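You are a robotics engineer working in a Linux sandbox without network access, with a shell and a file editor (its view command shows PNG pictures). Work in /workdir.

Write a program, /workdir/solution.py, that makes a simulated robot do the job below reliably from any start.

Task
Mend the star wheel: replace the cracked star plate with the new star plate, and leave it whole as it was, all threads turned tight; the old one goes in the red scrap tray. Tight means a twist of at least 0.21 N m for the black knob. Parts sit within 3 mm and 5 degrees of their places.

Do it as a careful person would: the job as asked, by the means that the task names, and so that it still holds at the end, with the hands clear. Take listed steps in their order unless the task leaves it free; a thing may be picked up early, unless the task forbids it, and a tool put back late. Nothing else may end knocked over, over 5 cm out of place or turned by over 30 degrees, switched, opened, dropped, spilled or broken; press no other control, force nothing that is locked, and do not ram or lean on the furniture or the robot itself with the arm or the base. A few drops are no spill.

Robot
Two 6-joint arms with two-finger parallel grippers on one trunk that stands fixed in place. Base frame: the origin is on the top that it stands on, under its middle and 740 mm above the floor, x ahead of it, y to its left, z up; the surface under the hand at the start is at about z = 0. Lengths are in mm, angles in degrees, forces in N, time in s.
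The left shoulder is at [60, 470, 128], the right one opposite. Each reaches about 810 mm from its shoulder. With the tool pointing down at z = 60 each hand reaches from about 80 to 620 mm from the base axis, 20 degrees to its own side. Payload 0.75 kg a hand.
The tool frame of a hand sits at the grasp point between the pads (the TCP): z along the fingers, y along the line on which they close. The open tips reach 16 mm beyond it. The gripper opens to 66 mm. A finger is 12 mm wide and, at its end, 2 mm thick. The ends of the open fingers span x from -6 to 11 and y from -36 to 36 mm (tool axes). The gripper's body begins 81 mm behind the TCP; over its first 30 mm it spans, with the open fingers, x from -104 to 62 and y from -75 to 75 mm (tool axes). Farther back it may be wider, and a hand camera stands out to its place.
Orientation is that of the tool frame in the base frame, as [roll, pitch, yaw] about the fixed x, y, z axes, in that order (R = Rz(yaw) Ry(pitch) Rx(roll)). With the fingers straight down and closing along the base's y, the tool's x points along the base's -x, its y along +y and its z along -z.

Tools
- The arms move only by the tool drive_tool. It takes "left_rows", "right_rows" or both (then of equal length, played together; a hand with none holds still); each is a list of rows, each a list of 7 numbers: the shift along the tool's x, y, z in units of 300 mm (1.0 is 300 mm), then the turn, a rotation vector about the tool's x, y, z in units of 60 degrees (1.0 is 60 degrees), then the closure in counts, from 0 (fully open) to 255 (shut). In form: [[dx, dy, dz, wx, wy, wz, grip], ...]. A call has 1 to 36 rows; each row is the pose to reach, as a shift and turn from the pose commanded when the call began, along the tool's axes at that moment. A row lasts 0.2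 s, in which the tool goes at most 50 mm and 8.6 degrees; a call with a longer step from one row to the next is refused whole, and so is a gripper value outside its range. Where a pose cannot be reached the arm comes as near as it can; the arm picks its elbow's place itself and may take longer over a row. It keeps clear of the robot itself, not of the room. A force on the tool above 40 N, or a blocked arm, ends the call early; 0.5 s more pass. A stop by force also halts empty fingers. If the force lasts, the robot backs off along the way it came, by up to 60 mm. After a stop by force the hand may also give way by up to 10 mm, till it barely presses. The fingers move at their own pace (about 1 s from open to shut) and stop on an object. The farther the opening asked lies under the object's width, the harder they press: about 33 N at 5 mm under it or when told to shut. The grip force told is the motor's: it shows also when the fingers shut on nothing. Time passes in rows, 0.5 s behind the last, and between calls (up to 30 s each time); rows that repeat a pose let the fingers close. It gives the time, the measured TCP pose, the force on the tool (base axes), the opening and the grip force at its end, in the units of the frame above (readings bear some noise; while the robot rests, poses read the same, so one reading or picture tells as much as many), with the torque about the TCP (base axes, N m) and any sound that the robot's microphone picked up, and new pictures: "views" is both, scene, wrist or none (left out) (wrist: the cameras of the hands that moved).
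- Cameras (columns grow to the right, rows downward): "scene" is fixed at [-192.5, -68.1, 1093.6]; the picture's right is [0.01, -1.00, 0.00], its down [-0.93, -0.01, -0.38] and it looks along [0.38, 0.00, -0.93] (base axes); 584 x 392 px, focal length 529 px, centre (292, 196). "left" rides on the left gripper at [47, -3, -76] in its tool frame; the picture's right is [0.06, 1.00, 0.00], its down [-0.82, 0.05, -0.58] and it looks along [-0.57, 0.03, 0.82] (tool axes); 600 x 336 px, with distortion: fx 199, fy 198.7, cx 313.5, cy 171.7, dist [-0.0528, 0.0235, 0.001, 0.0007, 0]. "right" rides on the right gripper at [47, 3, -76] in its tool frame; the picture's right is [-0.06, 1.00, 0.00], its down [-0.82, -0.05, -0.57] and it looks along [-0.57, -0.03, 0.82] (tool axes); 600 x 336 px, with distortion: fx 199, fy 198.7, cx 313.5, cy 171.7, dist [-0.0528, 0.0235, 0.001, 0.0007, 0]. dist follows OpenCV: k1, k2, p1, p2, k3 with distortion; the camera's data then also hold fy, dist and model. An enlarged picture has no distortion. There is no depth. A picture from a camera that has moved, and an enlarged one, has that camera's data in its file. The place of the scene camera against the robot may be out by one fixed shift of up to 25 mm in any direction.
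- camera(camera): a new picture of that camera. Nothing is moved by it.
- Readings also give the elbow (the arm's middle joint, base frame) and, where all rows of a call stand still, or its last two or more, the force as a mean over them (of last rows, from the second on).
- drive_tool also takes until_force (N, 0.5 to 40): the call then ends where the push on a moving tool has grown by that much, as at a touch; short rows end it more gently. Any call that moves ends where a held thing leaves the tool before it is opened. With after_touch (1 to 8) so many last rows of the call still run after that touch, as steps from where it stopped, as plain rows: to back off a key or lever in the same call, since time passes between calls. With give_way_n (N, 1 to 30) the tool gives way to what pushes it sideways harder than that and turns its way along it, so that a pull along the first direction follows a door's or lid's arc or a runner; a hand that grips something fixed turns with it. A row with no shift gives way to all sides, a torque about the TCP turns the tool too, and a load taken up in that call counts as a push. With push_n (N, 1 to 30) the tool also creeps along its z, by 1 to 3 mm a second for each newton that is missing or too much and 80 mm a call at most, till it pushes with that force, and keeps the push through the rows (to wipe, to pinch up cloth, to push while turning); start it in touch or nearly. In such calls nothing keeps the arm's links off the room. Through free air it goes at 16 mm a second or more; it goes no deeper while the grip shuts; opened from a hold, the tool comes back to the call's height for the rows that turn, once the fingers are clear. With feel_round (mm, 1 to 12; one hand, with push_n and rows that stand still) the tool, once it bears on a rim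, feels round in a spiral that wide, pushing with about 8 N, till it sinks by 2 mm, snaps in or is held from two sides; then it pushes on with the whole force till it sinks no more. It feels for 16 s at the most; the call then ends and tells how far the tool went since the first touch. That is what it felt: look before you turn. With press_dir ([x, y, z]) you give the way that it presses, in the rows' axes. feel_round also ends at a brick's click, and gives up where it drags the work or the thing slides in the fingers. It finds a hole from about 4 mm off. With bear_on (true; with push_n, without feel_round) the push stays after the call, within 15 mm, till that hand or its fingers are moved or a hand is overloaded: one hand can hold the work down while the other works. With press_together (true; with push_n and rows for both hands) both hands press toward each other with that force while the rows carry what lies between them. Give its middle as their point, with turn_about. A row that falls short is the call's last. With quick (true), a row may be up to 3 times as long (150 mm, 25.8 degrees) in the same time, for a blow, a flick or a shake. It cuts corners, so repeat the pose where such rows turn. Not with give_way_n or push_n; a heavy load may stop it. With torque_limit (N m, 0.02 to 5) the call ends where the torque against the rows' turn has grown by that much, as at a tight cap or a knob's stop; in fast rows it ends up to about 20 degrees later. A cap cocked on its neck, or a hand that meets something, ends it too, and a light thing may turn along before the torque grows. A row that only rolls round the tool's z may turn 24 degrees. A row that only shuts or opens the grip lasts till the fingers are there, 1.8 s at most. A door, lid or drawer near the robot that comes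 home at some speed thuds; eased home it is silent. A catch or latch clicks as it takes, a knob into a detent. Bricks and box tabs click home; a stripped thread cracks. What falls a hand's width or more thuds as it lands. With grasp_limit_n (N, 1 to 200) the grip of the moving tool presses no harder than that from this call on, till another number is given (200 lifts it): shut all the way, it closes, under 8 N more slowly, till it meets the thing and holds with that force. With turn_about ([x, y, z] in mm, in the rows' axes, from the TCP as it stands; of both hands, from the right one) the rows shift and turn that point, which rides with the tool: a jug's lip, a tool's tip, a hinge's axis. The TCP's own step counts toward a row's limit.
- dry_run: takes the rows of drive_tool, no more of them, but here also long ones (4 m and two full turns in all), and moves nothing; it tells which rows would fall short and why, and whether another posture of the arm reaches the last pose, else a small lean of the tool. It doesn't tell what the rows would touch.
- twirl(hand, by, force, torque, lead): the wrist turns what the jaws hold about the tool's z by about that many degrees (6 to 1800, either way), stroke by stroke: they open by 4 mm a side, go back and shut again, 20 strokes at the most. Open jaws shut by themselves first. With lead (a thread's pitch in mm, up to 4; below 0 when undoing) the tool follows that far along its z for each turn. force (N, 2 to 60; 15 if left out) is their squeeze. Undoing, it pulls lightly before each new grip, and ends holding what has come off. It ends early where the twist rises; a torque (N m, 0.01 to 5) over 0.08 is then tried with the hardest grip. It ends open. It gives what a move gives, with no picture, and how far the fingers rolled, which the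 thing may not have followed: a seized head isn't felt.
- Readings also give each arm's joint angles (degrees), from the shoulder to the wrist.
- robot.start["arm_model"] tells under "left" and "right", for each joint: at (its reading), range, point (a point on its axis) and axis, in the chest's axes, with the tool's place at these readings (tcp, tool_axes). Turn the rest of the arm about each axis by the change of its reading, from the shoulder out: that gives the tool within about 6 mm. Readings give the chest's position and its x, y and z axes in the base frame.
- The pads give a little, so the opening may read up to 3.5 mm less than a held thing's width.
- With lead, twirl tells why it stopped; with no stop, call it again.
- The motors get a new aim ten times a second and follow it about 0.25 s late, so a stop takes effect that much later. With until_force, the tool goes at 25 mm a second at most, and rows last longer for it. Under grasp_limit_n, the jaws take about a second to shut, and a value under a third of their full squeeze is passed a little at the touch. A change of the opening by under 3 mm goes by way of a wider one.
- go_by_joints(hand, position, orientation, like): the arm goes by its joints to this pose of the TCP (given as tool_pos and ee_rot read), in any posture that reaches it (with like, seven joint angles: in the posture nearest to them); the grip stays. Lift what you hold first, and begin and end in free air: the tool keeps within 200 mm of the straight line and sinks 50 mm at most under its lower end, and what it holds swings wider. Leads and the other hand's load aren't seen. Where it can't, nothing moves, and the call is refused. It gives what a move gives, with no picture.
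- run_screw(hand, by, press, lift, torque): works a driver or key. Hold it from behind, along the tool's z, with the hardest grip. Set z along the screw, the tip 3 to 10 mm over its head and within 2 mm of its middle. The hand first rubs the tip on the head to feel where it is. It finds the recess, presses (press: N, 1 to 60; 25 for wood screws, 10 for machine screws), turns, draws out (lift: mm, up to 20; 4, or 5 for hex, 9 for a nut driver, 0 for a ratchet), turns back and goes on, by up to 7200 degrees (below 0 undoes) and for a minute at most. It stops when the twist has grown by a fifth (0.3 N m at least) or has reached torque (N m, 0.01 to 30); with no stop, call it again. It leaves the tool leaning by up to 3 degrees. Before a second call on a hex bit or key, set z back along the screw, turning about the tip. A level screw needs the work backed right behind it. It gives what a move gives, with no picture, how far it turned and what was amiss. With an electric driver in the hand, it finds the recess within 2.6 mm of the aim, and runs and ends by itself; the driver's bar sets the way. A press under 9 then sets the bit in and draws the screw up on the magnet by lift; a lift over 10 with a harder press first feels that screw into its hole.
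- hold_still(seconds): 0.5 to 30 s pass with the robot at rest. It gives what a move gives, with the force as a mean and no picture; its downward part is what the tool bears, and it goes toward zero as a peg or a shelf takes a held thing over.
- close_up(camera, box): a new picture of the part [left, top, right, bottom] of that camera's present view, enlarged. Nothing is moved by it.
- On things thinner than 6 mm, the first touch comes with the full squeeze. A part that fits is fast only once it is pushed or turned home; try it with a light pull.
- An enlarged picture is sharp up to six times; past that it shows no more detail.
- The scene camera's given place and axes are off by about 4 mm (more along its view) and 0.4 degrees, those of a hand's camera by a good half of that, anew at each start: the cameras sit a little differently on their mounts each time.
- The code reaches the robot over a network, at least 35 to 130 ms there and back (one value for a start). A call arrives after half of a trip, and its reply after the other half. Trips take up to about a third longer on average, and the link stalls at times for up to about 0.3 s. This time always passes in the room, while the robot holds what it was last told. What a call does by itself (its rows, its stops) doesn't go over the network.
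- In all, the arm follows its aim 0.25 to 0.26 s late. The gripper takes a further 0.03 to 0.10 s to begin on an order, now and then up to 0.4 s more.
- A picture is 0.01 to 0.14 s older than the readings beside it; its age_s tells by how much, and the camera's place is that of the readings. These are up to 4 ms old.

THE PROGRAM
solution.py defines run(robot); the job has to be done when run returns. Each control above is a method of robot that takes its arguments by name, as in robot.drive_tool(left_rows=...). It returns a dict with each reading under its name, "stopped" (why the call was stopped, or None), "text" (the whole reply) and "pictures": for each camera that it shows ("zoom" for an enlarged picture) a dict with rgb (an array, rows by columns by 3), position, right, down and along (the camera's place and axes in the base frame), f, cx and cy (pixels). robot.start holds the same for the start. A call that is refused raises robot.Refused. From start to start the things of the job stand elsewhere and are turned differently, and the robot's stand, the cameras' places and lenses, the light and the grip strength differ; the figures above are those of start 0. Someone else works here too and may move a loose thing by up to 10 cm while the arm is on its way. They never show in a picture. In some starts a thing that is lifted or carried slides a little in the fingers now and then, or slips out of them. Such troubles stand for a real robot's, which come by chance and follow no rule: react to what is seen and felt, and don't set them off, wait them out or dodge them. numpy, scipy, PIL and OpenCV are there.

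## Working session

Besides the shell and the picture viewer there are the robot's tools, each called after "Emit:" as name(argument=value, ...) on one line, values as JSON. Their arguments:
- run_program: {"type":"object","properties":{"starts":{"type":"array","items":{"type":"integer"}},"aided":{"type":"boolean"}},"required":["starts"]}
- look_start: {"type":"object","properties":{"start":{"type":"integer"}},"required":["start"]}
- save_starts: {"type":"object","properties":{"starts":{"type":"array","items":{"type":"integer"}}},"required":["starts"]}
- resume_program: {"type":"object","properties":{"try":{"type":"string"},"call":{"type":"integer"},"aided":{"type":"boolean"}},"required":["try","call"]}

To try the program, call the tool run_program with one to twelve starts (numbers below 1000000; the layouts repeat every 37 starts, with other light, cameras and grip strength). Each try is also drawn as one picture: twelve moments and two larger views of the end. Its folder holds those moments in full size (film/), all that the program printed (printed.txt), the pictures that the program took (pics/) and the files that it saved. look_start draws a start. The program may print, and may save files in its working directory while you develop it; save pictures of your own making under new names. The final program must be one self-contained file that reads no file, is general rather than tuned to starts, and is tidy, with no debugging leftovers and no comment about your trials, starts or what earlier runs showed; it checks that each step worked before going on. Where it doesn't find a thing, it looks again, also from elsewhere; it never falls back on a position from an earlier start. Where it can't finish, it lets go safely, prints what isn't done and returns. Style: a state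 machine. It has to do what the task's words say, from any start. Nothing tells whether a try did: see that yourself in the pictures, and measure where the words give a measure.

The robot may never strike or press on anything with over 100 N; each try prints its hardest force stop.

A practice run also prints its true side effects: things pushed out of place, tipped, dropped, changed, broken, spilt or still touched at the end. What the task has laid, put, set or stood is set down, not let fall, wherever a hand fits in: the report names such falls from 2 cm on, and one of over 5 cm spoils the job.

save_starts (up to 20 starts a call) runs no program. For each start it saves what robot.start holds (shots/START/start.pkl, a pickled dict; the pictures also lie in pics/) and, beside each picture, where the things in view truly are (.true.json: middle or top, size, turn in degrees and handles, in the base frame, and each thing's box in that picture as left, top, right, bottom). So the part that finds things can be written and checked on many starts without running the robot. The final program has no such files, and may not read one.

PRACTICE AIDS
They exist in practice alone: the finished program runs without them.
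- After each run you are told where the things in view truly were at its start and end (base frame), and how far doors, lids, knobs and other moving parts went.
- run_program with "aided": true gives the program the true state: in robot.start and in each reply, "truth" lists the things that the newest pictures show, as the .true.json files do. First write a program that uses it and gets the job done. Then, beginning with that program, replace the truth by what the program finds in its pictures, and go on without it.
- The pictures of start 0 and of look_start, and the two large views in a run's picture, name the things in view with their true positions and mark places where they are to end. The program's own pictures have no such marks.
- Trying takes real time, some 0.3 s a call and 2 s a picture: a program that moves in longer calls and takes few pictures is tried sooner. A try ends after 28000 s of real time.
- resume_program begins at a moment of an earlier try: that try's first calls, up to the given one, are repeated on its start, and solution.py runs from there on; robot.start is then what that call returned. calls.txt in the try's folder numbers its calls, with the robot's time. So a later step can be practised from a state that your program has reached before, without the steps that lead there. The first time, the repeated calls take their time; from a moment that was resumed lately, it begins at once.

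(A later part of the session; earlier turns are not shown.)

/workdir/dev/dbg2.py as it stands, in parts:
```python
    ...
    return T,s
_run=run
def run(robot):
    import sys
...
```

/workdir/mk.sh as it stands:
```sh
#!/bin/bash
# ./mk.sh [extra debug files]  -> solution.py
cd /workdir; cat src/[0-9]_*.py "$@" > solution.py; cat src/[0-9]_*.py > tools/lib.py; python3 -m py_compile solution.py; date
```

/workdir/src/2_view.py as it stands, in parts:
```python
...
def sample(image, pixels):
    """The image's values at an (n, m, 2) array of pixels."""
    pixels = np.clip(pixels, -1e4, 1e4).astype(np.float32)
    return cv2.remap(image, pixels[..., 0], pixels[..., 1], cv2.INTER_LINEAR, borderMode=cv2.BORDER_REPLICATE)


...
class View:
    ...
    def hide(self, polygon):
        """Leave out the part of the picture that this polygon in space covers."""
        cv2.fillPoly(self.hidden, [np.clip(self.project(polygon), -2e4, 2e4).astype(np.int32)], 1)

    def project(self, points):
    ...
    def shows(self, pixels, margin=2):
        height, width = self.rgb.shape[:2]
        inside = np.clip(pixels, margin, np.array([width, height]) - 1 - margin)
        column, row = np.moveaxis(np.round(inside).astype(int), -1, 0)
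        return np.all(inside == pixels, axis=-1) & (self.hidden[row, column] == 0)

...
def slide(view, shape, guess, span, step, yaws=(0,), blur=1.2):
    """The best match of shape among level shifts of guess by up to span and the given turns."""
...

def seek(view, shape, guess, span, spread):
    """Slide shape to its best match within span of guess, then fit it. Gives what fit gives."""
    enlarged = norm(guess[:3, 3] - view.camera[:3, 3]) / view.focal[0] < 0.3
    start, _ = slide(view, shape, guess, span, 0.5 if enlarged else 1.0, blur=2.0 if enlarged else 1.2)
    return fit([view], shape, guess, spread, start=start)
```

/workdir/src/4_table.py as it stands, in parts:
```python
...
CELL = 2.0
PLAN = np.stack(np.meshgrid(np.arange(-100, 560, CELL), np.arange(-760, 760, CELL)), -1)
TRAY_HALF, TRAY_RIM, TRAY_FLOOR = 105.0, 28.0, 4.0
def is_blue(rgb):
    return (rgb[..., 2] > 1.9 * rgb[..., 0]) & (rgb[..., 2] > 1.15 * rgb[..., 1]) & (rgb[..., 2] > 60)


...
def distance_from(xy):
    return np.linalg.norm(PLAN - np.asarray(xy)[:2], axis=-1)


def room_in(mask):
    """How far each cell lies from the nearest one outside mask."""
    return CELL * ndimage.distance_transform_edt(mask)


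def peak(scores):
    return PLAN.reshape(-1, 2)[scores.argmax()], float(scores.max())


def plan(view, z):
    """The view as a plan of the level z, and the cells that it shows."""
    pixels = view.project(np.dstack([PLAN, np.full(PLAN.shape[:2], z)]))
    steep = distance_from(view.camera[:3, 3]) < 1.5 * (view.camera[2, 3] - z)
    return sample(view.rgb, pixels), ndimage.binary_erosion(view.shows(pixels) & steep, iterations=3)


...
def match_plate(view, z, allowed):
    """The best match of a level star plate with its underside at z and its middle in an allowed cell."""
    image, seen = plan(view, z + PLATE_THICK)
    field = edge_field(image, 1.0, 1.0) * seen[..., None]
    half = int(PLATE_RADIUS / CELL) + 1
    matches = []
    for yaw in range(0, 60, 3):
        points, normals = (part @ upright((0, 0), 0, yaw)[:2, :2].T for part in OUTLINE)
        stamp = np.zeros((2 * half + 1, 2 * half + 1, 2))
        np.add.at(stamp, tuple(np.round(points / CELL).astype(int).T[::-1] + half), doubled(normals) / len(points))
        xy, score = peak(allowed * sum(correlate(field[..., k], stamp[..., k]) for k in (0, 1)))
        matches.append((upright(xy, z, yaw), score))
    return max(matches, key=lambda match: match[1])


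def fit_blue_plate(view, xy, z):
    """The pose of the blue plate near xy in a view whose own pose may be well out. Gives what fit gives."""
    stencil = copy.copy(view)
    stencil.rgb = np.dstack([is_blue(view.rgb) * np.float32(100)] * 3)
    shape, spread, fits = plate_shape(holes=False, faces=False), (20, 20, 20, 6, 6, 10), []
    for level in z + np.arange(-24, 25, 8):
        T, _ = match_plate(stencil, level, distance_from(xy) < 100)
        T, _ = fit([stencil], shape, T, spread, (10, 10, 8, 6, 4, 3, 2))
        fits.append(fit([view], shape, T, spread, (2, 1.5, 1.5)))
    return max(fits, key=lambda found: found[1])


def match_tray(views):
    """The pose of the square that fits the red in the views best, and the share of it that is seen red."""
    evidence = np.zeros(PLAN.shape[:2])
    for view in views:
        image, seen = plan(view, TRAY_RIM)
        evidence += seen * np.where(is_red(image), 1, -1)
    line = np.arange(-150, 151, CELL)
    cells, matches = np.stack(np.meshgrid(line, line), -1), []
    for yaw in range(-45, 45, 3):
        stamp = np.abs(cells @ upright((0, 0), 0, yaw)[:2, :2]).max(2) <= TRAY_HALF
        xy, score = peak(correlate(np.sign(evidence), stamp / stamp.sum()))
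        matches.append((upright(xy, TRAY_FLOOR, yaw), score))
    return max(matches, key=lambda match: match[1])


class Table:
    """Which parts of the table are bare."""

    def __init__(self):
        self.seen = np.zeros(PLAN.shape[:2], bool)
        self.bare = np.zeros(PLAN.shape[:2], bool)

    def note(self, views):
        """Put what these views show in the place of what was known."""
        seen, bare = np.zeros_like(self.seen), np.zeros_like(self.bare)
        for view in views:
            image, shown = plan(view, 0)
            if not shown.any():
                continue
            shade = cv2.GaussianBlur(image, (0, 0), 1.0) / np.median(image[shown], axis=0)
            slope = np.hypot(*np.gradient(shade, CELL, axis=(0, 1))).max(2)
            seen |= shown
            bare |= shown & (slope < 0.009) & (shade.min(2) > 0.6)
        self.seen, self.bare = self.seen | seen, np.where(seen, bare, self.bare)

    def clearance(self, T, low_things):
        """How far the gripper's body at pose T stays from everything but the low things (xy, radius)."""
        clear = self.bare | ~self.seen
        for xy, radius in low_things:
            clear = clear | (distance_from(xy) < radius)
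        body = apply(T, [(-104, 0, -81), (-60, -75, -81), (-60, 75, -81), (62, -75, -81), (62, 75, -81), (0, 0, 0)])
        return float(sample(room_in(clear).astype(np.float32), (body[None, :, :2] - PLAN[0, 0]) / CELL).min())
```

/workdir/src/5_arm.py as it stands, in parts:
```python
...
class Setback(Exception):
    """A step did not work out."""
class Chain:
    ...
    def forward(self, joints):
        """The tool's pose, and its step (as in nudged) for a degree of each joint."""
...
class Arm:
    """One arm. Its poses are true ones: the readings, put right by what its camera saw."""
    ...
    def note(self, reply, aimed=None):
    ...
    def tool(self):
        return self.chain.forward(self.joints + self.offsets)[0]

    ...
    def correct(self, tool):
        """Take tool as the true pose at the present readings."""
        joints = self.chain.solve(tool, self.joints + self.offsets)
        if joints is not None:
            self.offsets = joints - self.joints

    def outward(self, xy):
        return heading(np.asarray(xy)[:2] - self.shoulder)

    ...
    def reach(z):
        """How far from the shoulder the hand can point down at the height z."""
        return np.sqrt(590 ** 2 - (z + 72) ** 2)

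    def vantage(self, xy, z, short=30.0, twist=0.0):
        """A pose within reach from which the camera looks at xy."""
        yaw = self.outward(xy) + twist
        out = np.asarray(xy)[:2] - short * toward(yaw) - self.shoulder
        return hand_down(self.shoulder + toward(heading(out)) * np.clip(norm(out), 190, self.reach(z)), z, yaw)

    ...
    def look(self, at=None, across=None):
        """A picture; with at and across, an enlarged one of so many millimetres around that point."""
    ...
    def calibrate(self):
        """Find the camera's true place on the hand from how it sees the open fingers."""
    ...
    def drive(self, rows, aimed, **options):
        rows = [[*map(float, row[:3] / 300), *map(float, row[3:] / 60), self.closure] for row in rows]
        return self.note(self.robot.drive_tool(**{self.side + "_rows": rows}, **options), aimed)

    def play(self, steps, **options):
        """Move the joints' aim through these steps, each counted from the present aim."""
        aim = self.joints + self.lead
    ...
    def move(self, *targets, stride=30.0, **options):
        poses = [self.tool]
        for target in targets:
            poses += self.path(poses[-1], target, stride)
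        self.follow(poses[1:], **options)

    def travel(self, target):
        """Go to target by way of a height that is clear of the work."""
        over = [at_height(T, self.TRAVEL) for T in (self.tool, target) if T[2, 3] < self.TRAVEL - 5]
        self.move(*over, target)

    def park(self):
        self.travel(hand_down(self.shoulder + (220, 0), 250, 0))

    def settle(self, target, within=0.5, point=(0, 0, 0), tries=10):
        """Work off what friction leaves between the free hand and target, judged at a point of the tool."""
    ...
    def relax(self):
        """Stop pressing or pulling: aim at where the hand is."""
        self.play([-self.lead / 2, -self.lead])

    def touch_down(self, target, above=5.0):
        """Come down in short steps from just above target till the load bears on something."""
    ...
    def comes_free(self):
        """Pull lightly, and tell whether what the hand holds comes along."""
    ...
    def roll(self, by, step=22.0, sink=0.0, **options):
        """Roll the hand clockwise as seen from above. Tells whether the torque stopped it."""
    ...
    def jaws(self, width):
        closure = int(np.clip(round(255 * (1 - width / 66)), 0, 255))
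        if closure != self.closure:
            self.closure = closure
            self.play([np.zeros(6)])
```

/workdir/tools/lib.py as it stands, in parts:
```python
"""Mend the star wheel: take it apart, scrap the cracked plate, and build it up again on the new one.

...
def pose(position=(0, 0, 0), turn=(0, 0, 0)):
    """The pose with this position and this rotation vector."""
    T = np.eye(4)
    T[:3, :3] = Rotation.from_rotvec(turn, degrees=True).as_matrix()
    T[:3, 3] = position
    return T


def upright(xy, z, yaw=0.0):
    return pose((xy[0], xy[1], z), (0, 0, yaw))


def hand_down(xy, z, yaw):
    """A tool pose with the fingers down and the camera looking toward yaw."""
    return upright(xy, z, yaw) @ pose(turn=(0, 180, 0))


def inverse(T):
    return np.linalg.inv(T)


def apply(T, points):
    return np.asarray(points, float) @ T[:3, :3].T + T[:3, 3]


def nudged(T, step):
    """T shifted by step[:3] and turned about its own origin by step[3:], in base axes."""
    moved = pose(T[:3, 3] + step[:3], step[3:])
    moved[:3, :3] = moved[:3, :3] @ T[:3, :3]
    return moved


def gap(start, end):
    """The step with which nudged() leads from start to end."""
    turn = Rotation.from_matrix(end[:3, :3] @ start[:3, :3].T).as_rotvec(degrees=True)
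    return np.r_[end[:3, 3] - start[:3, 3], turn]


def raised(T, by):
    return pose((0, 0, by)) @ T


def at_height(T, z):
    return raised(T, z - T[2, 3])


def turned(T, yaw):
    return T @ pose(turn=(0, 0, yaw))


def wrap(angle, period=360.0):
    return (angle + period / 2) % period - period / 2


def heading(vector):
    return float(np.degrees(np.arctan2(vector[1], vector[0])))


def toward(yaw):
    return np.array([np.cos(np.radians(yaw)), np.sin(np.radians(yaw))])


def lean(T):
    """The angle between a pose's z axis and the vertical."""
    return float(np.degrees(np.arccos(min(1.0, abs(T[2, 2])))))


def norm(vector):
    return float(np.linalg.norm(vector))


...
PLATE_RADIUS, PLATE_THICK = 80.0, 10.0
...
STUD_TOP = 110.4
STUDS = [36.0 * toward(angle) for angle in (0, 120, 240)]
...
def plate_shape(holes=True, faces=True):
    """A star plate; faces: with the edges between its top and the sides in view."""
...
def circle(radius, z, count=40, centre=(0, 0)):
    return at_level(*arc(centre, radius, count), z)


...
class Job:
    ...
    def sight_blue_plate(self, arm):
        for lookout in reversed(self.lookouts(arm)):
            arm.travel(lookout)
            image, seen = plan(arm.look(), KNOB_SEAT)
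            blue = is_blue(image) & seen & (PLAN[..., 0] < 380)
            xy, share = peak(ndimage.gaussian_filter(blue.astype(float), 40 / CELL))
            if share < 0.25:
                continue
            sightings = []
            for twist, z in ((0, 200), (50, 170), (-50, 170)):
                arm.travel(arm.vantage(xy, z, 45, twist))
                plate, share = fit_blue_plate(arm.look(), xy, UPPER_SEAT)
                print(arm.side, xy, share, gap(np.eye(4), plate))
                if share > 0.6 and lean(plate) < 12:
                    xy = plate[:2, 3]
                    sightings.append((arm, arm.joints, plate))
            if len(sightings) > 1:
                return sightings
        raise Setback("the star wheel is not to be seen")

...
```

View /tmp/a.png

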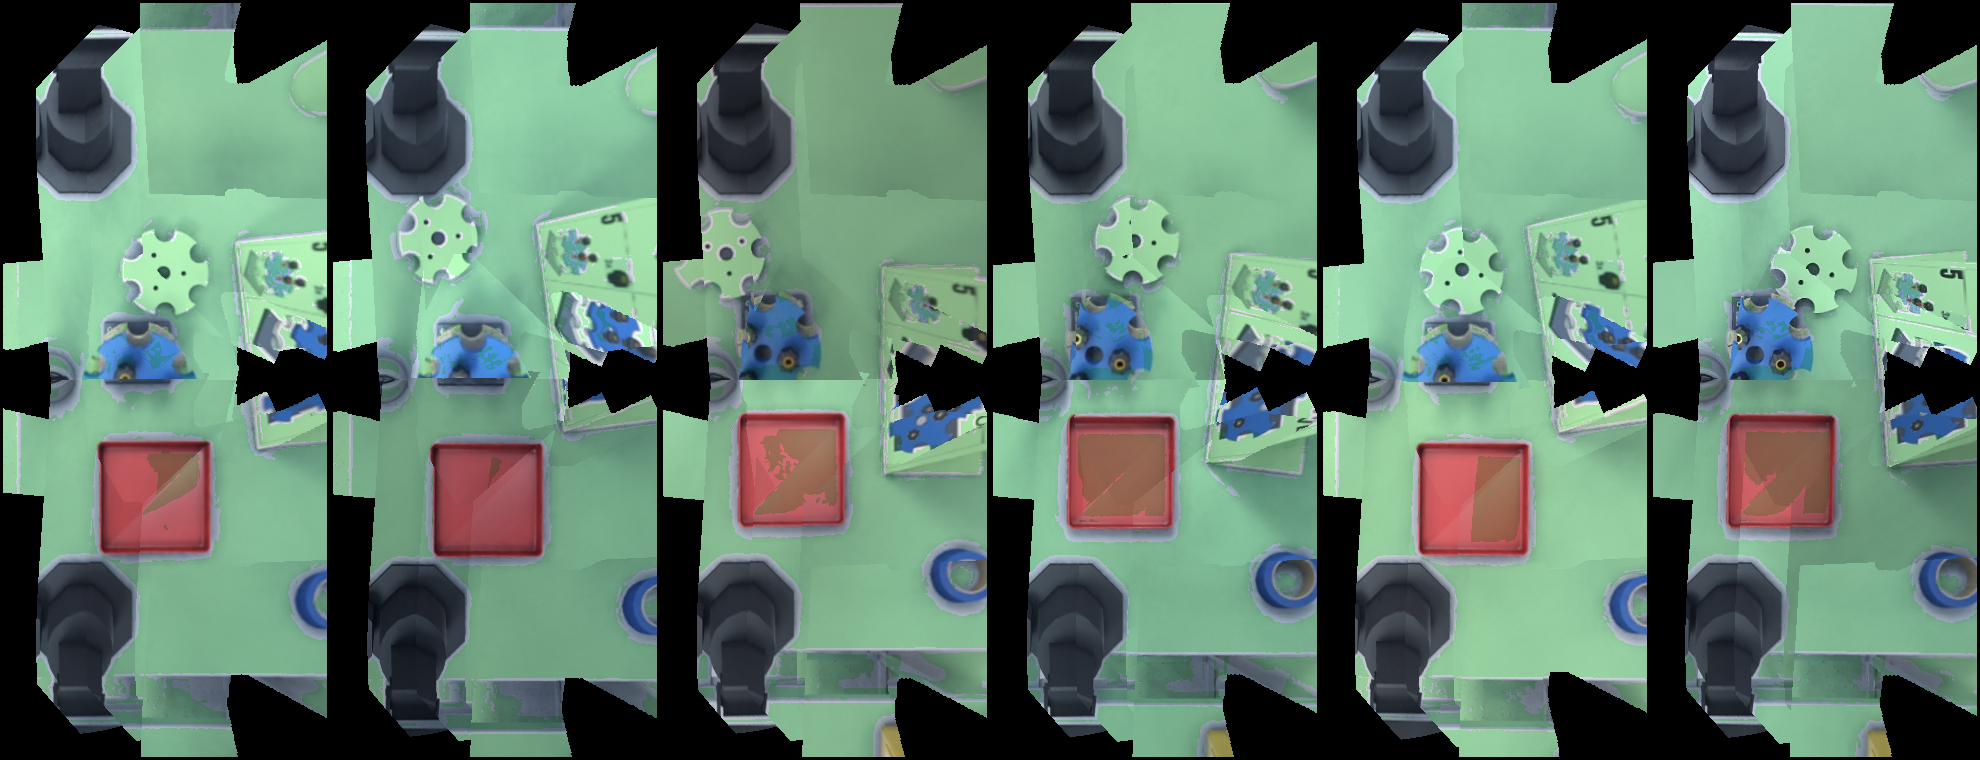

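```bash
cd /workdir
python3 - <<'EOF'
s=open('src/4_table.py').read()
s=s[:s.index('class Table:')]+'''def plain_cells(view):
    """The cells in which the view shows nothing but table, and all that it shows."""
    image, shown = plan(view, 0)
    if not shown.any():
        return shown, shown
    shade = cv2.GaussianBlur(image, (0, 0), 1.0) / (np.median(image[shown], axis=0) + 1)
    slope = np.hypot(*np.gradient(shade, CELL, axis=(0, 1))).max(2)
    return shown & (slope < 0.009) & (shade.min(2) > 0.6), shown


class Table:
    """The part of the table that is bare before any part is laid on it."""

    def __init__(self, views, low_things):
        seen, bare = np.zeros((2, *PLAN.shape[:2]), bool)
        for plain, shown in map(plain_cells, views):
            seen |= room_in(shown) > 8
            bare |= room_in(plain) > 8
        self.bare = room_in(room_in(bare) < 25) < 30
        low = self.bare | ~seen
        for xy, radius in low_things:
            low |= distance_from(xy) < radius
        self.elbow_room = room_in(low).astype(np.float32)  # the distance from all that may be tall

    def clearance(self, T):
        """How far the gripper's body at pose T stays from all that may be tall."""
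        body = apply(T, [(-104, 0, -81), (-60, -75, -81), (-60, 75, -81), (62, -75, -81), (62, 75, -81), (0, 0, 0)])
        return float(sample(self.elbow_room, (body[None, :, :2] - PLAN[0, 0]) / CELL).min())


'''
open('src/4_table.py','w').write(s)
EOF
cat > src/6_job.py <<'EOF'
# ---------------------------------------------------------------------------
# The parts
# ---------------------------------------------------------------------------

LOWER_SEAT, SPACER_SEAT, UPPER_SEAT, KNOB_SEAT = 50.0, 60.0, 92.0, 102.0
THREAD_START = 109.0  # a loose knob's underside rests at this height
STAND_TOP = 24.0
SWING = 158.0  # a stroke rolls the hand from this twist on one side to the same on the other
STROKE_TRAVEL = 1.25 * 2 * SWING / 360
TIGHT = 0.42  # N m as read: the 0.21 asked for, with a margin for the wrist's friction


@dataclass(frozen=True, eq=False)
class Kind:
    shape: Callable
    radius: float
    height: float
    hold: np.ndarray  # the hand's pose on the part
    holds_every: int  # after so many degrees about the part's axis it can be held the same way
    fits_every: int  # and after so many it fits its seat again
    opening: float
    widths: tuple  # what the gripper reads when it holds the part
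    across: float | None  # how much of it an enlarged picture is to show
    spread: tuple  # how far it may be from where it is thought to lie
    spread_held: tuple  # the same in the hand


PLATE = Kind(plate_shape(), PLATE_RADIUS, PLATE_THICK, hand_down((61.5, 0), 17, 180), 60, 120, 52, (35, 42),
             None, (9, 9, 4, 1, 1, 5), (3, 3, 3, 3, 3, 3))
SPACER = Kind(spacer_shape, 10, 32, hand_down((3, 0), 22, 0), 30, 30, 36, (15, 21),
              60, (5, 5, 2, 0.5, 0.5, 0.1), (3, 1, 3, 1, 3, 0.1))
KNOB = Kind(knob_shape, 15, 22, hand_down((0, 0), 21, 0), 30, 30, 42, (23, 31),
            45, (3, 3, 2, 0.5, 0.5, 0.1), (2, 1, 2, 1, 2, 0.1))


@dataclass(eq=False)
class Part:
    name: str
    kind: Kind
    pose: np.ndarray  # where it last lay
    seat: np.ndarray  # its place on the wheel
    spot: np.ndarray | None = None  # its place on the table
    grip: np.ndarray | None = None  # its pose in the hand


@dataclass
class Task:
    part: Part
    arm: Arm
    goal: str
    setbacks: int = 0

    def __str__(self):
        return f"{self.part.name} to the {self.goal}"


# ---------------------------------------------------------------------------
# The state machine
# ---------------------------------------------------------------------------


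class Job:
    def __init__(self, robot):
        self.arms = [Arm(robot, "right"), Arm(robot, "left")]
        self.wheel = self.tray = self.table = None
        self.parts, self.stack, self.tasks = [], [], []
        self.trouble = None

    def run(self):
        state = self.prepare
        while state:
            try:
                state = state()
            except Setback as setback:
                self.trouble = str(setback)
                state = self.recover

    @property
    def task(self):
        return self.tasks[0]

    @property
    def arm(self):
        return self.task.arm

    @property
    def part(self):
        return self.task.part

    # -- states: getting to know the place

    def prepare(self):
        for arm in sorted(self.arms, key=lambda arm: abs(arm.tool[1, 3])):
            arm.park()
        for arm in self.arms:
            for yaw in (0, 40, -40):
                arm.move(hand_down(arm.shoulder + (220, 0), 130, yaw))
                if arm.calibrate():
                    break
        return self.find_wheel

    def find_wheel(self):
        """Find the wheel's place, and with it what is amiss in each joint's reading."""
        sightings = []
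        for arm in self.arms:
            sightings += self.sight_blue_plate(arm)
            arm.park()

        def misses(unknown):
            top, offsets = upright(unknown[:2], UPPER_SEAT, unknown[2]), unknown[3:].reshape(2, 6)
            terms = [(offsets / (1.5, 1, 1, 3, 3, 3)).ravel()]
            for arm, joints, in_hand in sightings:
                plate = arm.chain.forward(joints + offsets[self.arms.index(arm)])[0] @ in_hand
                plate = turned(plate, 60 * round((unknown[2] - heading(plate[:3, 0])) / 60))
                terms.append(gap(top, plate) / (0.7, 0.7, 0.7, 0.3, 0.3, 0.3))
            return np.concatenate(terms)

        arm, joints, in_hand = sightings[0]
        first = arm.chain.forward(joints)[0] @ in_hand
        start = np.r_[first[:2, 3], wrap(heading(first[:3, 0]), 120), np.zeros(12)]
        best = optimize.least_squares(misses, start, loss="soft_l1").x
        self.wheel = upright(best[:2], 0, best[2])
        for arm, offsets in zip(self.arms, best[3:].reshape(2, 6)):
            arm.offsets = offsets
        return self.survey

    def survey(self):
        """Find the tray, the new plate and room to lay parts down, and draw up the tasks."""
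        views, centre = [], self.wheel[:2, 3]
        for shift in (0, 40):
            for arm in self.arms:
                for lookout in self.lookouts(arm):
                    arm.travel(pose((shift, 0, 0)) @ lookout)
                    views.append(arm.look())
                arm.park()
            self.tray, red = match_tray(views)
            new, score = best_of(match_plate(view, STAND_TOP, distance_from(centre) > 130) for view in views)
            if red > 0.7 and score > 0.4:
                break
        else:
            raise Setback("the new plate or the tray is not to be seen")

        def seated(name, kind, z, places):
            seats = [self.wheel @ upright(xy, z) for xy in places]
            return [Part(name, kind, seat, seat) for seat in seats]

        cracked, = seated("cracked plate", PLATE, LOWER_SEAT, [(0, 0)])
        upper = seated("spacer", SPACER, SPACER_SEAT, STUDS) + seated("blue plate", PLATE, UPPER_SEAT, [(0, 0)])
        upper += seated("knob", KNOB, KNOB_SEAT, STUDS)
        new = Part("new plate", PLATE, new, cracked.seat)
        self.stack, self.parts = [cracked] + upper, [new, cracked] + upper
        fitter, scrapper = self.nearest_arm(new.pose), self.nearest_arm(self.tray)
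        low_things = [(centre, 150), (new.pose[:2, 3], 115), (self.tray[:2, 3], 170)]
        self.table = Table(views, low_things + [(arm.shoulder, 170) for arm in self.arms])
        for part in sorted(upper, key=lambda part: -part.kind.radius):
            part.spot = self.free_spot(part, fitter)
        self.tasks = [Task(part, fitter, "table") for part in reversed(upper)] + [Task(cracked, scrapper, "tray")]
        self.tasks += [Task(part, fitter, "wheel") for part in [new] + upper]
        return self.begin_task

    # -- states: one task

    def begin_task(self):
        return self.unscrew if self.part.kind is KNOB and self.part in self.stack else self.pick

    def unscrew(self):
        arm, knob = self.arm, self.part
        arm.jaws(KNOB.opening)
        for height in (42, 26):
            arm.travel(raised(self.on_knob(-SWING), height))
            self.sight_wheel()
        for _ in range(12):
            self.clasp_knob(-SWING)
            arm.roll(arm.twist(arm.tool) - SWING, sink=-STROKE_TRAVEL)
            knob.pose = raised(knob.pose, min(STROKE_TRAVEL, THREAD_START - knob.pose[2, 3]))
            if knob.pose[2, 3] > THREAD_START - 0.6 and arm.comes_free():
                return self.lift
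            self.swing_back(-SWING)
        raise Setback("the knob does not come off")

    def pick(self):
        arm, part, kind = self.arm, self.part, self.part.kind
        arm.jaws(kind.opening)
        if kind is PLATE and self.task.goal == "wheel":
            arm.travel(at_height(self.handiest(part.seat, kind.hold, 120) @ kind.hold, STUD_TOP + 40))
            self.sight_wheel()
        part.pose = self.handiest(part.pose, kind.hold, kind.fits_every if part in self.stack else kind.holds_every)
        hold = kind.hold
        top = STUD_TOP if kind is SPACER and part in self.stack else part.pose[2, 3] + kind.height
        arm.travel(at_height(part.pose @ hold, top + 65))
        if not self.sight_part(part.pose, 12):
            return self.search
        arm.move(at_height(part.pose @ hold, top + 26), stride=15)
        arm.settle(at_height(part.pose @ hold, top + 26), 1.5)
        if not self.sight_part(part.pose, 4):
            return self.search
        arm.move(part.pose @ hold, stride=5, until_force=18)
        arm.settle(part.pose @ hold, 0.6)
        self.shut()
        return self.lift

    def lift(self):
        arm, part = self.arm, self.part
        height = STUD_TOP + 12 - part.pose[2, 3] if part in self.stack else 25
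        arm.move(raised(arm.tool, height), stride=5, until_force=28)
        if part in self.stack:
            self.stack.remove(part)
        return self.carry

    def carry(self):
        self.sight_load()
        return {"table": self.lay, "tray": self.scrap, "wheel": self.mount}[self.task.goal]

    def lay(self):
        self.set_down(upright(self.part.spot, 0))
        if not self.sight_part(self.part.pose, 8):
            return self.search
        return self.end_task if self.task.goal == "table" else self.pick

    def scrap(self):
        arm, part = self.arm, self.part
        for _ in range(3):
            before = self.tray
            self.sight_tray()
            if norm(gap(before, self.tray)[:2]) < 12:
                break
        self.set_down(self.tray)
        if not self.sight_part(part.pose, 8):
            return self.search
        return self.end_task if self.scrapped() else self.pick

    def mount(self):
        arm, part, kind = self.arm, self.part, self.part.kind
        if kind is KNOB:
            seat = upright(part.seat[:2, 3], KNOB_SEAT)
            seat = turned(seat, SWING - arm.twist(seat @ inverse(part.grip)))
        else:
            seat = self.handiest(part.seat, inverse(part.grip), kind.fits_every)

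        def hand(z, shift=(0, 0)):
            return pose((*shift, 0)) @ at_height(seat, z) @ inverse(part.grip)

        arm.travel(hand(STUD_TOP + 16))
        for shift in [(0, 0), (0, 0)] + [1.5 * toward(angle) for angle in (0, 180, 90, 270)]:
            arm.settle(hand(STUD_TOP + 14), 1.5)
            self.sight_load()
            if lean(part.grip) > (3 if kind is KNOB else 8) or (kind is KNOB and norm(part.grip[:2, 3]) > 1.6):
                part.spot = self.free_spot(part, arm)
                return self.lay
            if kind is not PLATE:
                self.sight_wheel()
            arm.move(hand(STUD_TOP + 5, shift))
            arm.settle(hand(STUD_TOP + 5, shift), 0.35, part.grip[:3, 3])
            if self.start_thread(hand(THREAD_START, shift)) if kind is KNOB else self.enter(hand(STUD_TOP - 6, shift)):
                break
            arm.move(hand(STUD_TOP + 14), stride=5)
        else:
            raise Setback(f"the {part.name} does not go onto the studs")
        if kind is KNOB:
            part.pose = at_height(part.seat, THREAD_START - STROKE_TRAVEL)
            self.stack.append(part)
            self.swing_back(SWING)
            return self.screw
        part.pose = seat
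        arm.touch_down(hand(seat[2, 3]))
        self.stack.append(part)
        self.let_go(STUD_TOP + 40)
        return self.check_seat

    def check_seat(self):
        part = self.part
        if not self.sight_part(part.seat, 4):
            return self.search
        off = gap(part.seat, part.pose)
        if norm(off[:3]) > 3 or norm(off[3:]) > 3:
            raise Setback(f"the {part.name} is not seated")
        return self.end_task

    def screw(self):
        arm, knob = self.arm, self.part
        for _ in range(14):
            self.clasp_knob(SWING)
            left = knob.pose[2, 3] - KNOB_SEAT
            step, limit = (22, 0.25) if left > STROKE_TRAVEL + 0.4 else (9, 0.16)
            tight = arm.roll(arm.twist(arm.tool) + SWING, step, torque_limit=limit) and self.tighten()
            knob.pose = raised(knob.pose, -np.clip(left, 0, STROKE_TRAVEL))
            if tight:
                self.let_go(STUD_TOP + 40)
                self.measure_knob()
                if knob.pose[2, 3] > KNOB_SEAT + 1.2:
                    raise Setback("the knob jams before it is home")
                return self.end_task
            self.swing_back(SWING)
        raise Setback("the knob does not get tight")

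    def end_task(self):
        done = self.tasks.pop(0)
        if not self.tasks or self.arm is not done.arm:
            done.arm.park()
        return self.begin_task if self.tasks else self.finish

    def finish(self):
        print("The star wheel is mended, and the cracked plate is in the scrap tray.")

    # -- states: when something has gone wrong

    def recover(self):
        if not self.tasks or self.task.setbacks > 6:
            return self.give_up
        self.task.setbacks += 1
        arm, part = self.arm, self.part
        arm.relax()
        if arm.holding and part.grip is not None and part not in self.stack:
            arm.move(at_height(arm.tool, max(arm.tool[2, 3], 145)), stride=5)
            return self.carry
        self.let_go(max(arm.tool[2, 3], 150))
        return self.search

    def search(self):
        arm, part = self.arm, self.part
        print('SEARCH', self.task, arm.tool[:3, 3], part.pose[:3, 3])
        self.task.setbacks += 1
        arm.look()
        arm.jaws(66)
        arm.travel(arm.vantage(arm.tool[:3, 3], 200))
        arm.look()
        arm.travel(arm.vantage(part.pose[:3, 3], 170))
        if self.sight_part(part.pose, 15) and self.task.setbacks < 4:
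            return self.begin_task
        if part.kind is PLATE and self.task.setbacks < 4:
            T, score = match_plate(arm.look(), part.pose[2, 3], distance_from(part.pose[:3, 3]) < 120)
            arm.travel(arm.vantage(T[:3, 3], 170))
            if self.sight_part(T, 8):
                return self.begin_task
        for lookout in self.lookouts(arm):
            arm.travel(lookout)
            arm.look()
        return self.give_up

    def give_up(self):
        print(f"Not finished: {self.trouble}. Left to do: {', '.join(map(str, self.tasks)) or 'all of it'}.")

    # -- looking

    @staticmethod
    def lookouts(arm):
        """Poses from which the hand's camera covers its half of the table."""
        side = np.sign(arm.shoulder[1])
        return [hand_down((x, side * y), 250, side * yaw)
                for x, y, yaw in ((270, 480, 0), (260, 270, 0), (160, 250, 0), (60, 240, 0), (170, 170, -90))]

    def sight_blue_plate(self, arm):
        """The blue plate's pose in the tool's frame, from several of the arm's postures."""
        for lookout in reversed(self.lookouts(arm)):
            arm.travel(lookout)
            image, seen = plan(arm.look(), KNOB_SEAT)
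            blue = is_blue(image) & seen & (PLAN[..., 0] < 380)
            xy, share = peak(ndimage.gaussian_filter(blue.astype(float), 40 / CELL))
            if share < 0.25:
                continue
            sightings = []
            for twist, z in ((0, 200), (50, 170), (-50, 170)):
                arm.travel(arm.vantage(xy, z, 45, twist))
                view = arm.look()
                plate, share = fit_blue_plate(view, xy, UPPER_SEAT)
                if share > 0.6 and lean(plate) < 12:
                    xy = plate[:2, 3]
                    sightings.append((arm, arm.joints, inverse(arm.tool) @ knobs_aligned(view, plate)))
            if len(sightings) > 1:
                return sightings
        raise Setback("the star wheel is not to be seen")

    def sight_wheel(self):
        """Put the arm's pose right by how its camera sees the uppermost plate, or else the hub."""
        plates = [part for part in self.stack if part.kind is PLATE]
        shape, known = (plate_shape(holes=False), plates[-1].seat) if plates else (hub_shape, self.wheel)
        view = self.arm.look()
        for span in (4, 20):
            seen, share = seek(view, shape, known, span, (6, 6, 6, 2, 2, 2))
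            if share > 0.55:
                return self.arm.correct(known @ inverse(seen) @ self.arm.tool)
        raise Setback("the wheel does not look as it should")

    def sight_part(self, guess, span):
        """Look for the part within span of guess, and note its pose if it is there."""
        part, kind = self.part, self.part.kind
        if part in self.stack:
            self.sight_wheel()
        view = self.arm.look(apply(guess, (0, 0, 0.7 * kind.height)), kind.across)
        seen, share = seek(view, kind.shape, guess, span, kind.spread)
        if share > 0.55:
            part.pose = seen
            part.odd = kind is PLATE and part not in self.stack and holes_are_odd(view, seen)
        return share > 0.55

    def sight_load(self):
        """See how the part sits in the hand."""
        arm, part, kind = self.arm, self.part, self.part.kind
        if not arm.holding:
            raise Setback(f"the {part.name} has slipped out")
        view = arm.look(apply(arm.tool @ part.grip, (0, 0, 0.7 * kind.height)), kind.across)
        view.camera = arm.mount
        found = []
        for tip in (0, -7, 7, -14, 14, -22, 22):
            found.append(seek(view, kind.shape, pose(turn=(0, tip, 0)) @ part.grip, 7, kind.spread_held))
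            if found[-1][1] > 0.75:
                break
        grip, share = best_of(found)
        if share < 0.5:
            raise Setback(f"the {part.name} is not to be seen in the hand")
        part.grip = grip

    def sight_tray(self):
        """Find the tray anew, looking past the plate in the hand."""
        arm, hold, views = self.arm, inverse(self.part.grip), []
        over = at_height(self.handiest(self.tray, hold, 30) @ hold, 230)
        for twist in (50, -50, 0):
            arm.travel(nudged(over, np.r_[0, 0, 0, 0, 0, twist]))
            views.append(arm.look())
            if arm.holding:
                views[-1].hide(apply(arm.tool @ self.part.grip, circle(PLATE_RADIUS + 3, 5)[0]))
        tray, red = match_tray(views)
        print('tray', gap(np.eye(4), tray), red)
        if red < 0.15:
            raise Setback("the tray is not to be seen")
        self.tray = tray

    def scrapped(self):
        off = apply(inverse(self.tray), self.part.pose[:3, 3])
        return np.abs(off[:2]).max() < TRAY_HALF - PLATE_RADIUS + 5 and off[2] < 6 and lean(self.part.pose) < 3

    def measure_knob(self):
        """See how high the knob stands on its stud."""
        knob = self.part
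        self.sight_wheel()
        view = self.arm.look(apply(knob.pose, (0, 0, KNOB.height)), KNOB.across)
        guess = at_height(knob.seat, knob.pose[2, 3])
        seen, share = seek(view, knob_shape, guess, 4, (0.4, 0.4, 4, 0.3, 0.3, 0.1))
        if share < 0.55:
            raise Setback("the knob is not on its stud")
        knob.pose = upright(seen[:2, 3], seen[2, 3])

    # -- choosing

    def nearest_arm(self, T):
        return min(self.arms, key=lambda arm: norm(arm.shoulder - T[:2, 3]))

    def handiest(self, T, hold, every):
        """Of the turns of a part's pose T by multiples of every, the one that suits the hand best."""
        arm = self.arm

        def merit(candidate):
            hand = candidate @ hold
            out, twist = norm(hand[:2, 3] - arm.shoulder), abs(arm.twist(hand))
            rooms = [out - 170, arm.reach(arm.TRAVEL) - out, 165 - twist]
            if hand[2, 3] < LOWER_SEAT:
                nose = apply(hand, (-104, 0, -81))[:2]
                rooms += [self.table.clearance(hand) + 10, norm(nose - arm.shoulder) - 110, norm(nose) - 70]
            return sum(min(room, 30) + 10 * min(room, 0) for room in rooms) - 0.1 * twist

        return max((turned(T, yaw) for yaw in range(0, 360, every)), key=merit)

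    def free_spot(self, part, arm):
        """A bare place on the table with room for the part and the fingers, not far from the wheel."""
        free = self.table.bare.copy()
        for other in self.parts:
            for xy in (other.pose[:2, 3], other.spot):
                if other is not part and xy is not None:
                    free &= distance_from(xy) > other.kind.radius
        out, from_wheel = distance_from(arm.shoulder), distance_from(self.wheel[:2, 3])
        rooms = [room_in(free) - max(45, part.kind.radius + 15), out - 200, 450 - out, from_wheel - 220,
                 self.table.elbow_room - 85]
        merit = sum(10 * np.minimum(room, 0) for room in rooms) + np.minimum(self.table.elbow_room, 120)
        return peak(merit - 0.3 * from_wheel - 1e4 * ~free)[0]

    # -- handling

    def shut(self):
        arm, part = self.arm, self.part
        arm.jaws(0)
        if not part.kind.widths[0] < arm.width < part.kind.widths[1]:
            raise Setback(f"the fingers have missed the {part.name}")
        part.grip = inverse(arm.tool) @ turned(part.pose, 60 * getattr(part, "odd", 0))

    def let_go(self, z):
        """Open the hand without pressing, and draw it up to the height z."""
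        self.arm.relax()
        self.arm.jaws(self.part.kind.opening)
        self.part.grip = None
        self.arm.move(at_height(self.arm.tool, z), stride=10)

    def set_down(self, place):
        arm, part = self.arm, self.part
        place = self.handiest(place, inverse(part.grip), 15)
        arm.travel(raised(place, 45) @ inverse(part.grip))
        self.sight_load()
        arm.touch_down(place @ inverse(part.grip))
        part.pose = place
        self.let_go(place[2, 3] + part.kind.height + 50)

    def enter(self, target):
        """Lower the part onto the studs' tips, and tell whether it went over them."""
        arm, part = self.arm, self.part
        arm.move(target, stride=3)
        self.sight_load()
        there = arm.tool @ part.grip
        return there[2, 3] < STUD_TOP - 2.5 and lean(there) < 3

    def on_knob(self, twist):
        xy, z = self.part.pose[:2, 3], self.part.pose[2, 3]
        return upright(xy, z, self.arm.outward(xy) + twist) @ KNOB.hold

    def clasp_knob(self, twist):
        self.measure_knob()
        target = self.on_knob(twist)
        if self.arm.tool[2, 3] > target[2, 3] + 8:
            self.arm.settle(at_height(target, self.arm.tool[2, 3]), 1.5)
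            self.arm.move(target, stride=5, until_force=18)
        self.arm.settle(target, 0.9)
        self.shut()

    def swing_back(self, twist):
        self.arm.relax()
        self.arm.jaws(KNOB.opening)
        self.arm.roll(self.arm.twist(self.arm.tool) - twist)

    def start_thread(self, target):
        """Set the knob on its stud, give it a stroke, and tell whether the thread has taken."""
        arm = self.arm
        arm.touch_down(target, above=3.5)
        arm.roll(arm.twist(arm.tool) + SWING, sink=STROKE_TRAVEL, torque_limit=0.25)
        arm.relax()
        return not arm.comes_free()

    def tighten(self):
        """Turn the seated knob on in small steps, and tell whether it got tight."""
        arm, torques = self.arm, [0.0]
        while len(torques) < 14 and arm.twist(arm.tool) > -SWING - 4:
            arm.roll(3)
            torques.append(arm.torque)
            if min(torques[-2:]) > TIGHT - 0.05 and np.mean(torques[-2:]) > TIGHT:
                return True
        return False


def run(robot):
    Job(robot).run()
EOF
python3 - <<'EOF'
def sub(f,a,b):
    s=open(f).read(); assert a in s,(f,a); open(f,'w').write(s.replace(a,b))
sub('src/2_view.py','def seek(','''def best_of(matches):
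    """Of pairs of a pose and its score, the best."""
    return max(matches, key=lambda match: match[1])


def seek(''')
f='src/4_table.py'
sub(f,'max(matches, key=lambda match: match[1])','best_of(matches)')
sub(f,'max(fits, key=lambda found: found[1])','best_of(fits)')
sub(f,'def match_tray(','''def knobs_aligned(view, plate):
    """The plate's pose, turned by one tooth if that puts its holes under the black knobs."""
    tops = np.array([circle(10, PLATE_THICK + 22, 20, stud)[0] for stud in STUDS])
    return min((plate, turned(plate, 60)), key=lambda T: is_blue(sample(view.rgb, view.project(apply(T, tops)))).mean())


def holes_are_odd(view, plate):
    """Whether the plate's holes lie one tooth on from where its pose has them."""
    even, odd = (slide(view, holes_shape, turned(plate, yaw), 1, 0.5)[1] for yaw in (0, 60))
    print('holes', even, odd)
    return odd > even


def match_tray(''')
sub('src/5_arm.py','''        over = [at_height(T, self.TRAVEL) for T in (self.tool, target) if T[2, 3] < self.TRAVEL - 5]
        self.move(*over, target)''','''        over = [at_height(T, self.TRAVEL) for T in (self.tool, target) if T[2, 3] < self.TRAVEL - 5]
        self.move(*over if norm(gap(self.tool, target)[:2]) > 8 else [], target)''')
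sub('src/5_arm.py','''        return self.note(self.robot.drive_tool(**{self.side + "_rows": rows}, **options), aimed)''','''        try:
            return self.note(self.robot.drive_tool(**{self.side + "_rows": rows}, **options), aimed)
        except self.robot.Refused as refusal:
            raise Setback(str(refusal)) from refusal''')
s=open('dev/dbg2.py').read()
s=s.replace('_run=run\n','''def jobrun(self):
    state=self.prepare; rb=self.arms[0].robot
    while state:
        print('STATE',state.__name__,rb._n,self.task if self.tasks else '',self.part.spot if self.tasks and state.__name__=='lay' else '')
        try: state=state()
        except Setback as e:
            self.trouble=str(e); print('SETBACK',rb._n,e,[f.name for f in traceback.extract_tb(e.__traceback__)][1:]); state=self.recover
            r=rb.camera(camera='scene')
            for t in r.get('truth',[]):
                if 'centre' in t and self.tasks and self.part.name.split()[-1] in t['name']: print('   TRUTH',t['name'],t['centre'],t.get('tilt'))
Job.run=jobrun
_run=run
''')
open('dev/dbg2.py','w').write(s)
EOF
./mk.sh dev/dbg2.py
cat > tools/rep.sh <<'EOF'
#!/bin/bash
for d in /workdir/runs/$1_*; do echo "== $(basename $d) tasks done: $(grep -c 'STATE end_task' $d/out.txt)"; grep -e SETBACK -e '!!' -e SEARCH -e TRUTH -e Error -e 'Not fin' -e mended $d/out.txt | grep -v 'torque grew' | cut -c1-${3:-230} | head -${2:-14}; done; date
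EOF
chmod +x tools/rep.sh
```

```text
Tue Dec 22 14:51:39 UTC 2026
```

Emit:
run_program(starts=[1,7,10,20], aided=true)

```text
start 1: the program ran to its end; ended at 828 s after 636 calls; force stops 2, the hardest at 40 N; side effects: none; picture: runs/016_start1/film.png
truly, at the start (base frame, mm): new star plate middle [226.0, 215.0, 29.0], turned -92.0 degrees; blue star plate middle [175.0, 50.0, 97.0], turned -90.0 degrees; black knob middle [211.0, 50.0, 113.0], turned -90.0 degrees; black knob middle [157.0, 81.0, 113.0], turned -90.0 degrees; black knob middle [157.0, 19.0, 113.0], turned -90.0 degrees; cracked star plate middle [175.0, 50.0, 55.0], turned -90.0 degrees; red scrap tray top [205.0, -240.0, 4.0], turned 180.0 degrees; star wheel leaflet middle [483.0, 72.0, 133.0], turned -84.0 degrees; plate stand middle [226.0, 215.0, 12.0], turned -112.0 degrees; red scrap tray middle [205.0, -240.0, 14.0], turned -90.0 degrees
truly, at the end (base frame, mm): new star plate middle [175.0, 50.0, 55.0], turned -90.0 degrees; blue star plate middle [274.0, 395.0, 5.0], turned -106.0 degrees; spacer middle [211.0, 49.0, 76.0], turned -82.0 degrees; spacer middle [157.0, 81.0, 76.0], turned -90.0 degrees; spacer middle [157.0, 19.0, 76.0], turned -90.0 degrees; black knob middle [92.0, 253.0, 11.0], turned 156.0 degrees; black knob middle [40.0, 225.0, 11.0], turned 152.0 degrees; black knob middle [403.0, 414.0, 11.0], turned -134.0 degrees; cracked star plate middle [205.0, -232.0, 9.0], turned -91.0 degrees; red scrap tray top [205.0, -240.0, 4.0], turned 180.0 degrees; plate stand middle [226.0, 215.0, 12.0], turned -112.0 degrees; red scrap tray middle [205.0, -240.0, 14.0], turned -90.0 degrees; masking tape middle [535.0, -450.0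, 13.0], turned -90.0 degrees; star wheel leaflet middle [483.0, 72.0, 133.0], turned -84.0 degrees

start 7: the program ran to its end; ended at 1252 s after 943 calls; force stops 0; side effects: none; picture: runs/016_start7/film.png
truly, at the start (base frame, mm): new star plate middle [109.0, 277.0, 29.0], turned -83.0 degrees; blue star plate middle [175.0, 50.0, 97.0], turned -90.0 degrees; black knob middle [211.0, 50.0, 113.0], turned -90.0 degrees; black knob middle [157.0, 81.0, 113.0], turned -90.0 degrees; black knob middle [157.0, 19.0, 113.0], turned -90.0 degrees; cracked star plate middle [175.0, 50.0, 55.0], turned -90.0 degrees; red scrap tray top [205.0, -240.0, 4.0], turned -180.0 degrees; star wheel leaflet middle [425.0, 113.0, 133.0], turned -83.0 degrees; plate stand middle [109.0, 277.0, 12.0], turned -103.0 degrees; masking tape middle [535.0, -450.0, 13.0], turned -90.0 degrees; red scrap tray middle [205.0, -240.0, 14.0], turned -90.0 degrees; paper towel roll middle [535.0, 580.0, 115.0], turned -90.0 degrees
truly, at the end (base frame, mm): new star plate middle [175.0, 50.0, 55.0], turned 149.0 degrees; blue star plate middle [175.0, 50.0, 97.0], turned -91.0 degrees; black knob middle [211.0, 50.0, 113.0], turned 5.0 degrees; black knob middle [157.0, 81.0, 113.0], turned -8.0 degrees; black knob middle [157.0, 19.0, 113.0], turned 6.0 degrees; cracked star plate middle [207.0, -239.0, 9.0], turned -91.0 degrees; red scrap tray top [205.0, -240.0, 4.0], turned -180.0 degrees; paper towel roll middle [535.0, 580.0, 115.0], turned -90.0 degrees; plate stand middle [109.0, 277.0, 12.0], turned -103.0 degrees; red scrap tray middle [205.0, -240.0, 14.0], turned -90.0 degrees; masking tape middle [535.0, -450.0, 13.0], turned -90.0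 degrees; star wheel leaflet middle [462.0, 135.0, 133.0], turned -93.0 degrees

start 10: the program ran to its end; ended at 927 s after 693 calls; force stops 1, the hardest at 42 N; side effects: none; picture: runs/016_start10/film.png
truly, at the start (base frame, mm): new star plate middle [29.0, 248.0, 29.0], turned -52.0 degrees; blue star plate middle [125.0, 100.0, 97.0], turned -90.0 degrees; black knob middle [161.0, 100.0, 113.0], turned -90.0 degrees; black knob middle [107.0, 131.0, 113.0], turned -90.0 degrees; black knob middle [107.0, 69.0, 113.0], turned -90.0 degrees; cracked star plate middle [125.0, 100.0, 55.0], turned -90.0 degrees; red scrap tray top [155.0, -190.0, 4.0], turned -180.0 degrees; paper towel roll middle [485.0, 630.0, 115.0], turned -90.0 degrees; masking tape middle [485.0, -400.0, 13.0], turned -90.0 degrees; parts bin middle [445.0, -770.0, 63.0], turned -90.0 degrees; red scrap tray middle [155.0, -190.0, 14.0], turned -90.0 degrees
truly, at the end (base frame, mm): new star plate middle [125.0, 99.0, 55.0], turned 30.0 degrees; blue star plate middle [224.0, 295.0, 5.0], turned -29.0 degrees; spacer middle [161.0, 100.0, 76.0], turned -82.0 degrees; spacer middle [107.0, 131.0, 76.0], turned -90.0 degrees; spacer middle [107.0, 68.0, 76.0], turned -89.0 degrees; black knob middle [261.0, 419.0, 11.0], turned -136.0 degrees; cracked star plate middle [156.0, -183.0, 9.0], turned -76.0 degrees; red scrap tray top [157.0, -183.0, 4.0], turned -180.0 degrees; plate stand middle [29.0, 248.0, 12.0], turned -72.0 degrees; masking tape middle [485.0, -400.0, 13.0], turned -90.0 degrees; star wheel leaflet middle [436.0, 12.0, 133.0], turned -90.0 degrees; red scrap tray middle [157.0, -183.0, 14.0], turned -90.0 degrees; parts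 bin middle [445.0, -770.0, 63.0], turned -90.0 degrees

start 20: the program ran to its end; ended at 870 s after 614 calls; force stops 2, the hardest at 40 N; side effects: none; picture: runs/016_start20/film.png
truly, at the start (base frame, mm): new star plate middle [220.0, 221.0, 29.0], turned -104.0 degrees; blue star plate middle [125.0, 100.0, 97.0], turned -90.0 degrees; black knob middle [161.0, 100.0, 113.0], turned -90.0 degrees; black knob middle [107.0, 131.0, 113.0], turned -90.0 degrees; black knob middle [107.0, 69.0, 113.0], turned -90.0 degrees; cracked star plate middle [125.0, 100.0, 55.0], turned -90.0 degrees; red scrap tray top [155.0, -190.0, 4.0], turned -180.0 degrees; paper towel roll middle [485.0, 630.0, 115.0], turned -90.0 degrees; masking tape middle [485.0, -400.0, 13.0], turned -90.0 degrees; plate stand middle [220.0, 221.0, 12.0], turned -124.0 degrees; parts bin middle [445.0, -770.0, 63.0], turned -90.0 degrees; red scrap tray middle [155.0, -190.0, 14.0], turned -90.0 degrees
truly, at the end (base frame, mm): new star plate middle [126.0, 100.0, 55.0], turned -90.0 degrees; blue star plate middle [276.0, 481.0, 5.0], turned 13.0 degrees; spacer middle [161.0, 100.0, 76.0], turned -84.0 degrees; spacer middle [108.0, 131.0, 76.0], turned -91.0 degrees; spacer middle [108.0, 69.0, 76.0], turned -90.0 degrees; black knob middle [395.0, 371.0, 11.0], turned -149.0 degrees; black knob middle [391.0, 434.0, 11.0], turned -121.0 degrees; black knob middle [455.0, 374.0, 11.0], turned -134.0 degrees; cracked star plate middle [155.0, -184.0, 9.0], turned -75.0 degrees; red scrap tray top [155.0, -190.0, 4.0], turned -180.0 degrees; plate stand middle [220.0, 221.0, 12.0], turned -124.0 degrees; masking tape middle [485.0, -400.0,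 13.0], turned -90.0 degrees; star wheel leaflet middle [446.0, 38.0, 133.0], turned -85.0 degrees; red scrap tray middle [155.0, -190.0, 14.0], turned -90.0 degrees; parts bin middle [445.0, -770.0, 63.0], turned -90.0 degrees
```

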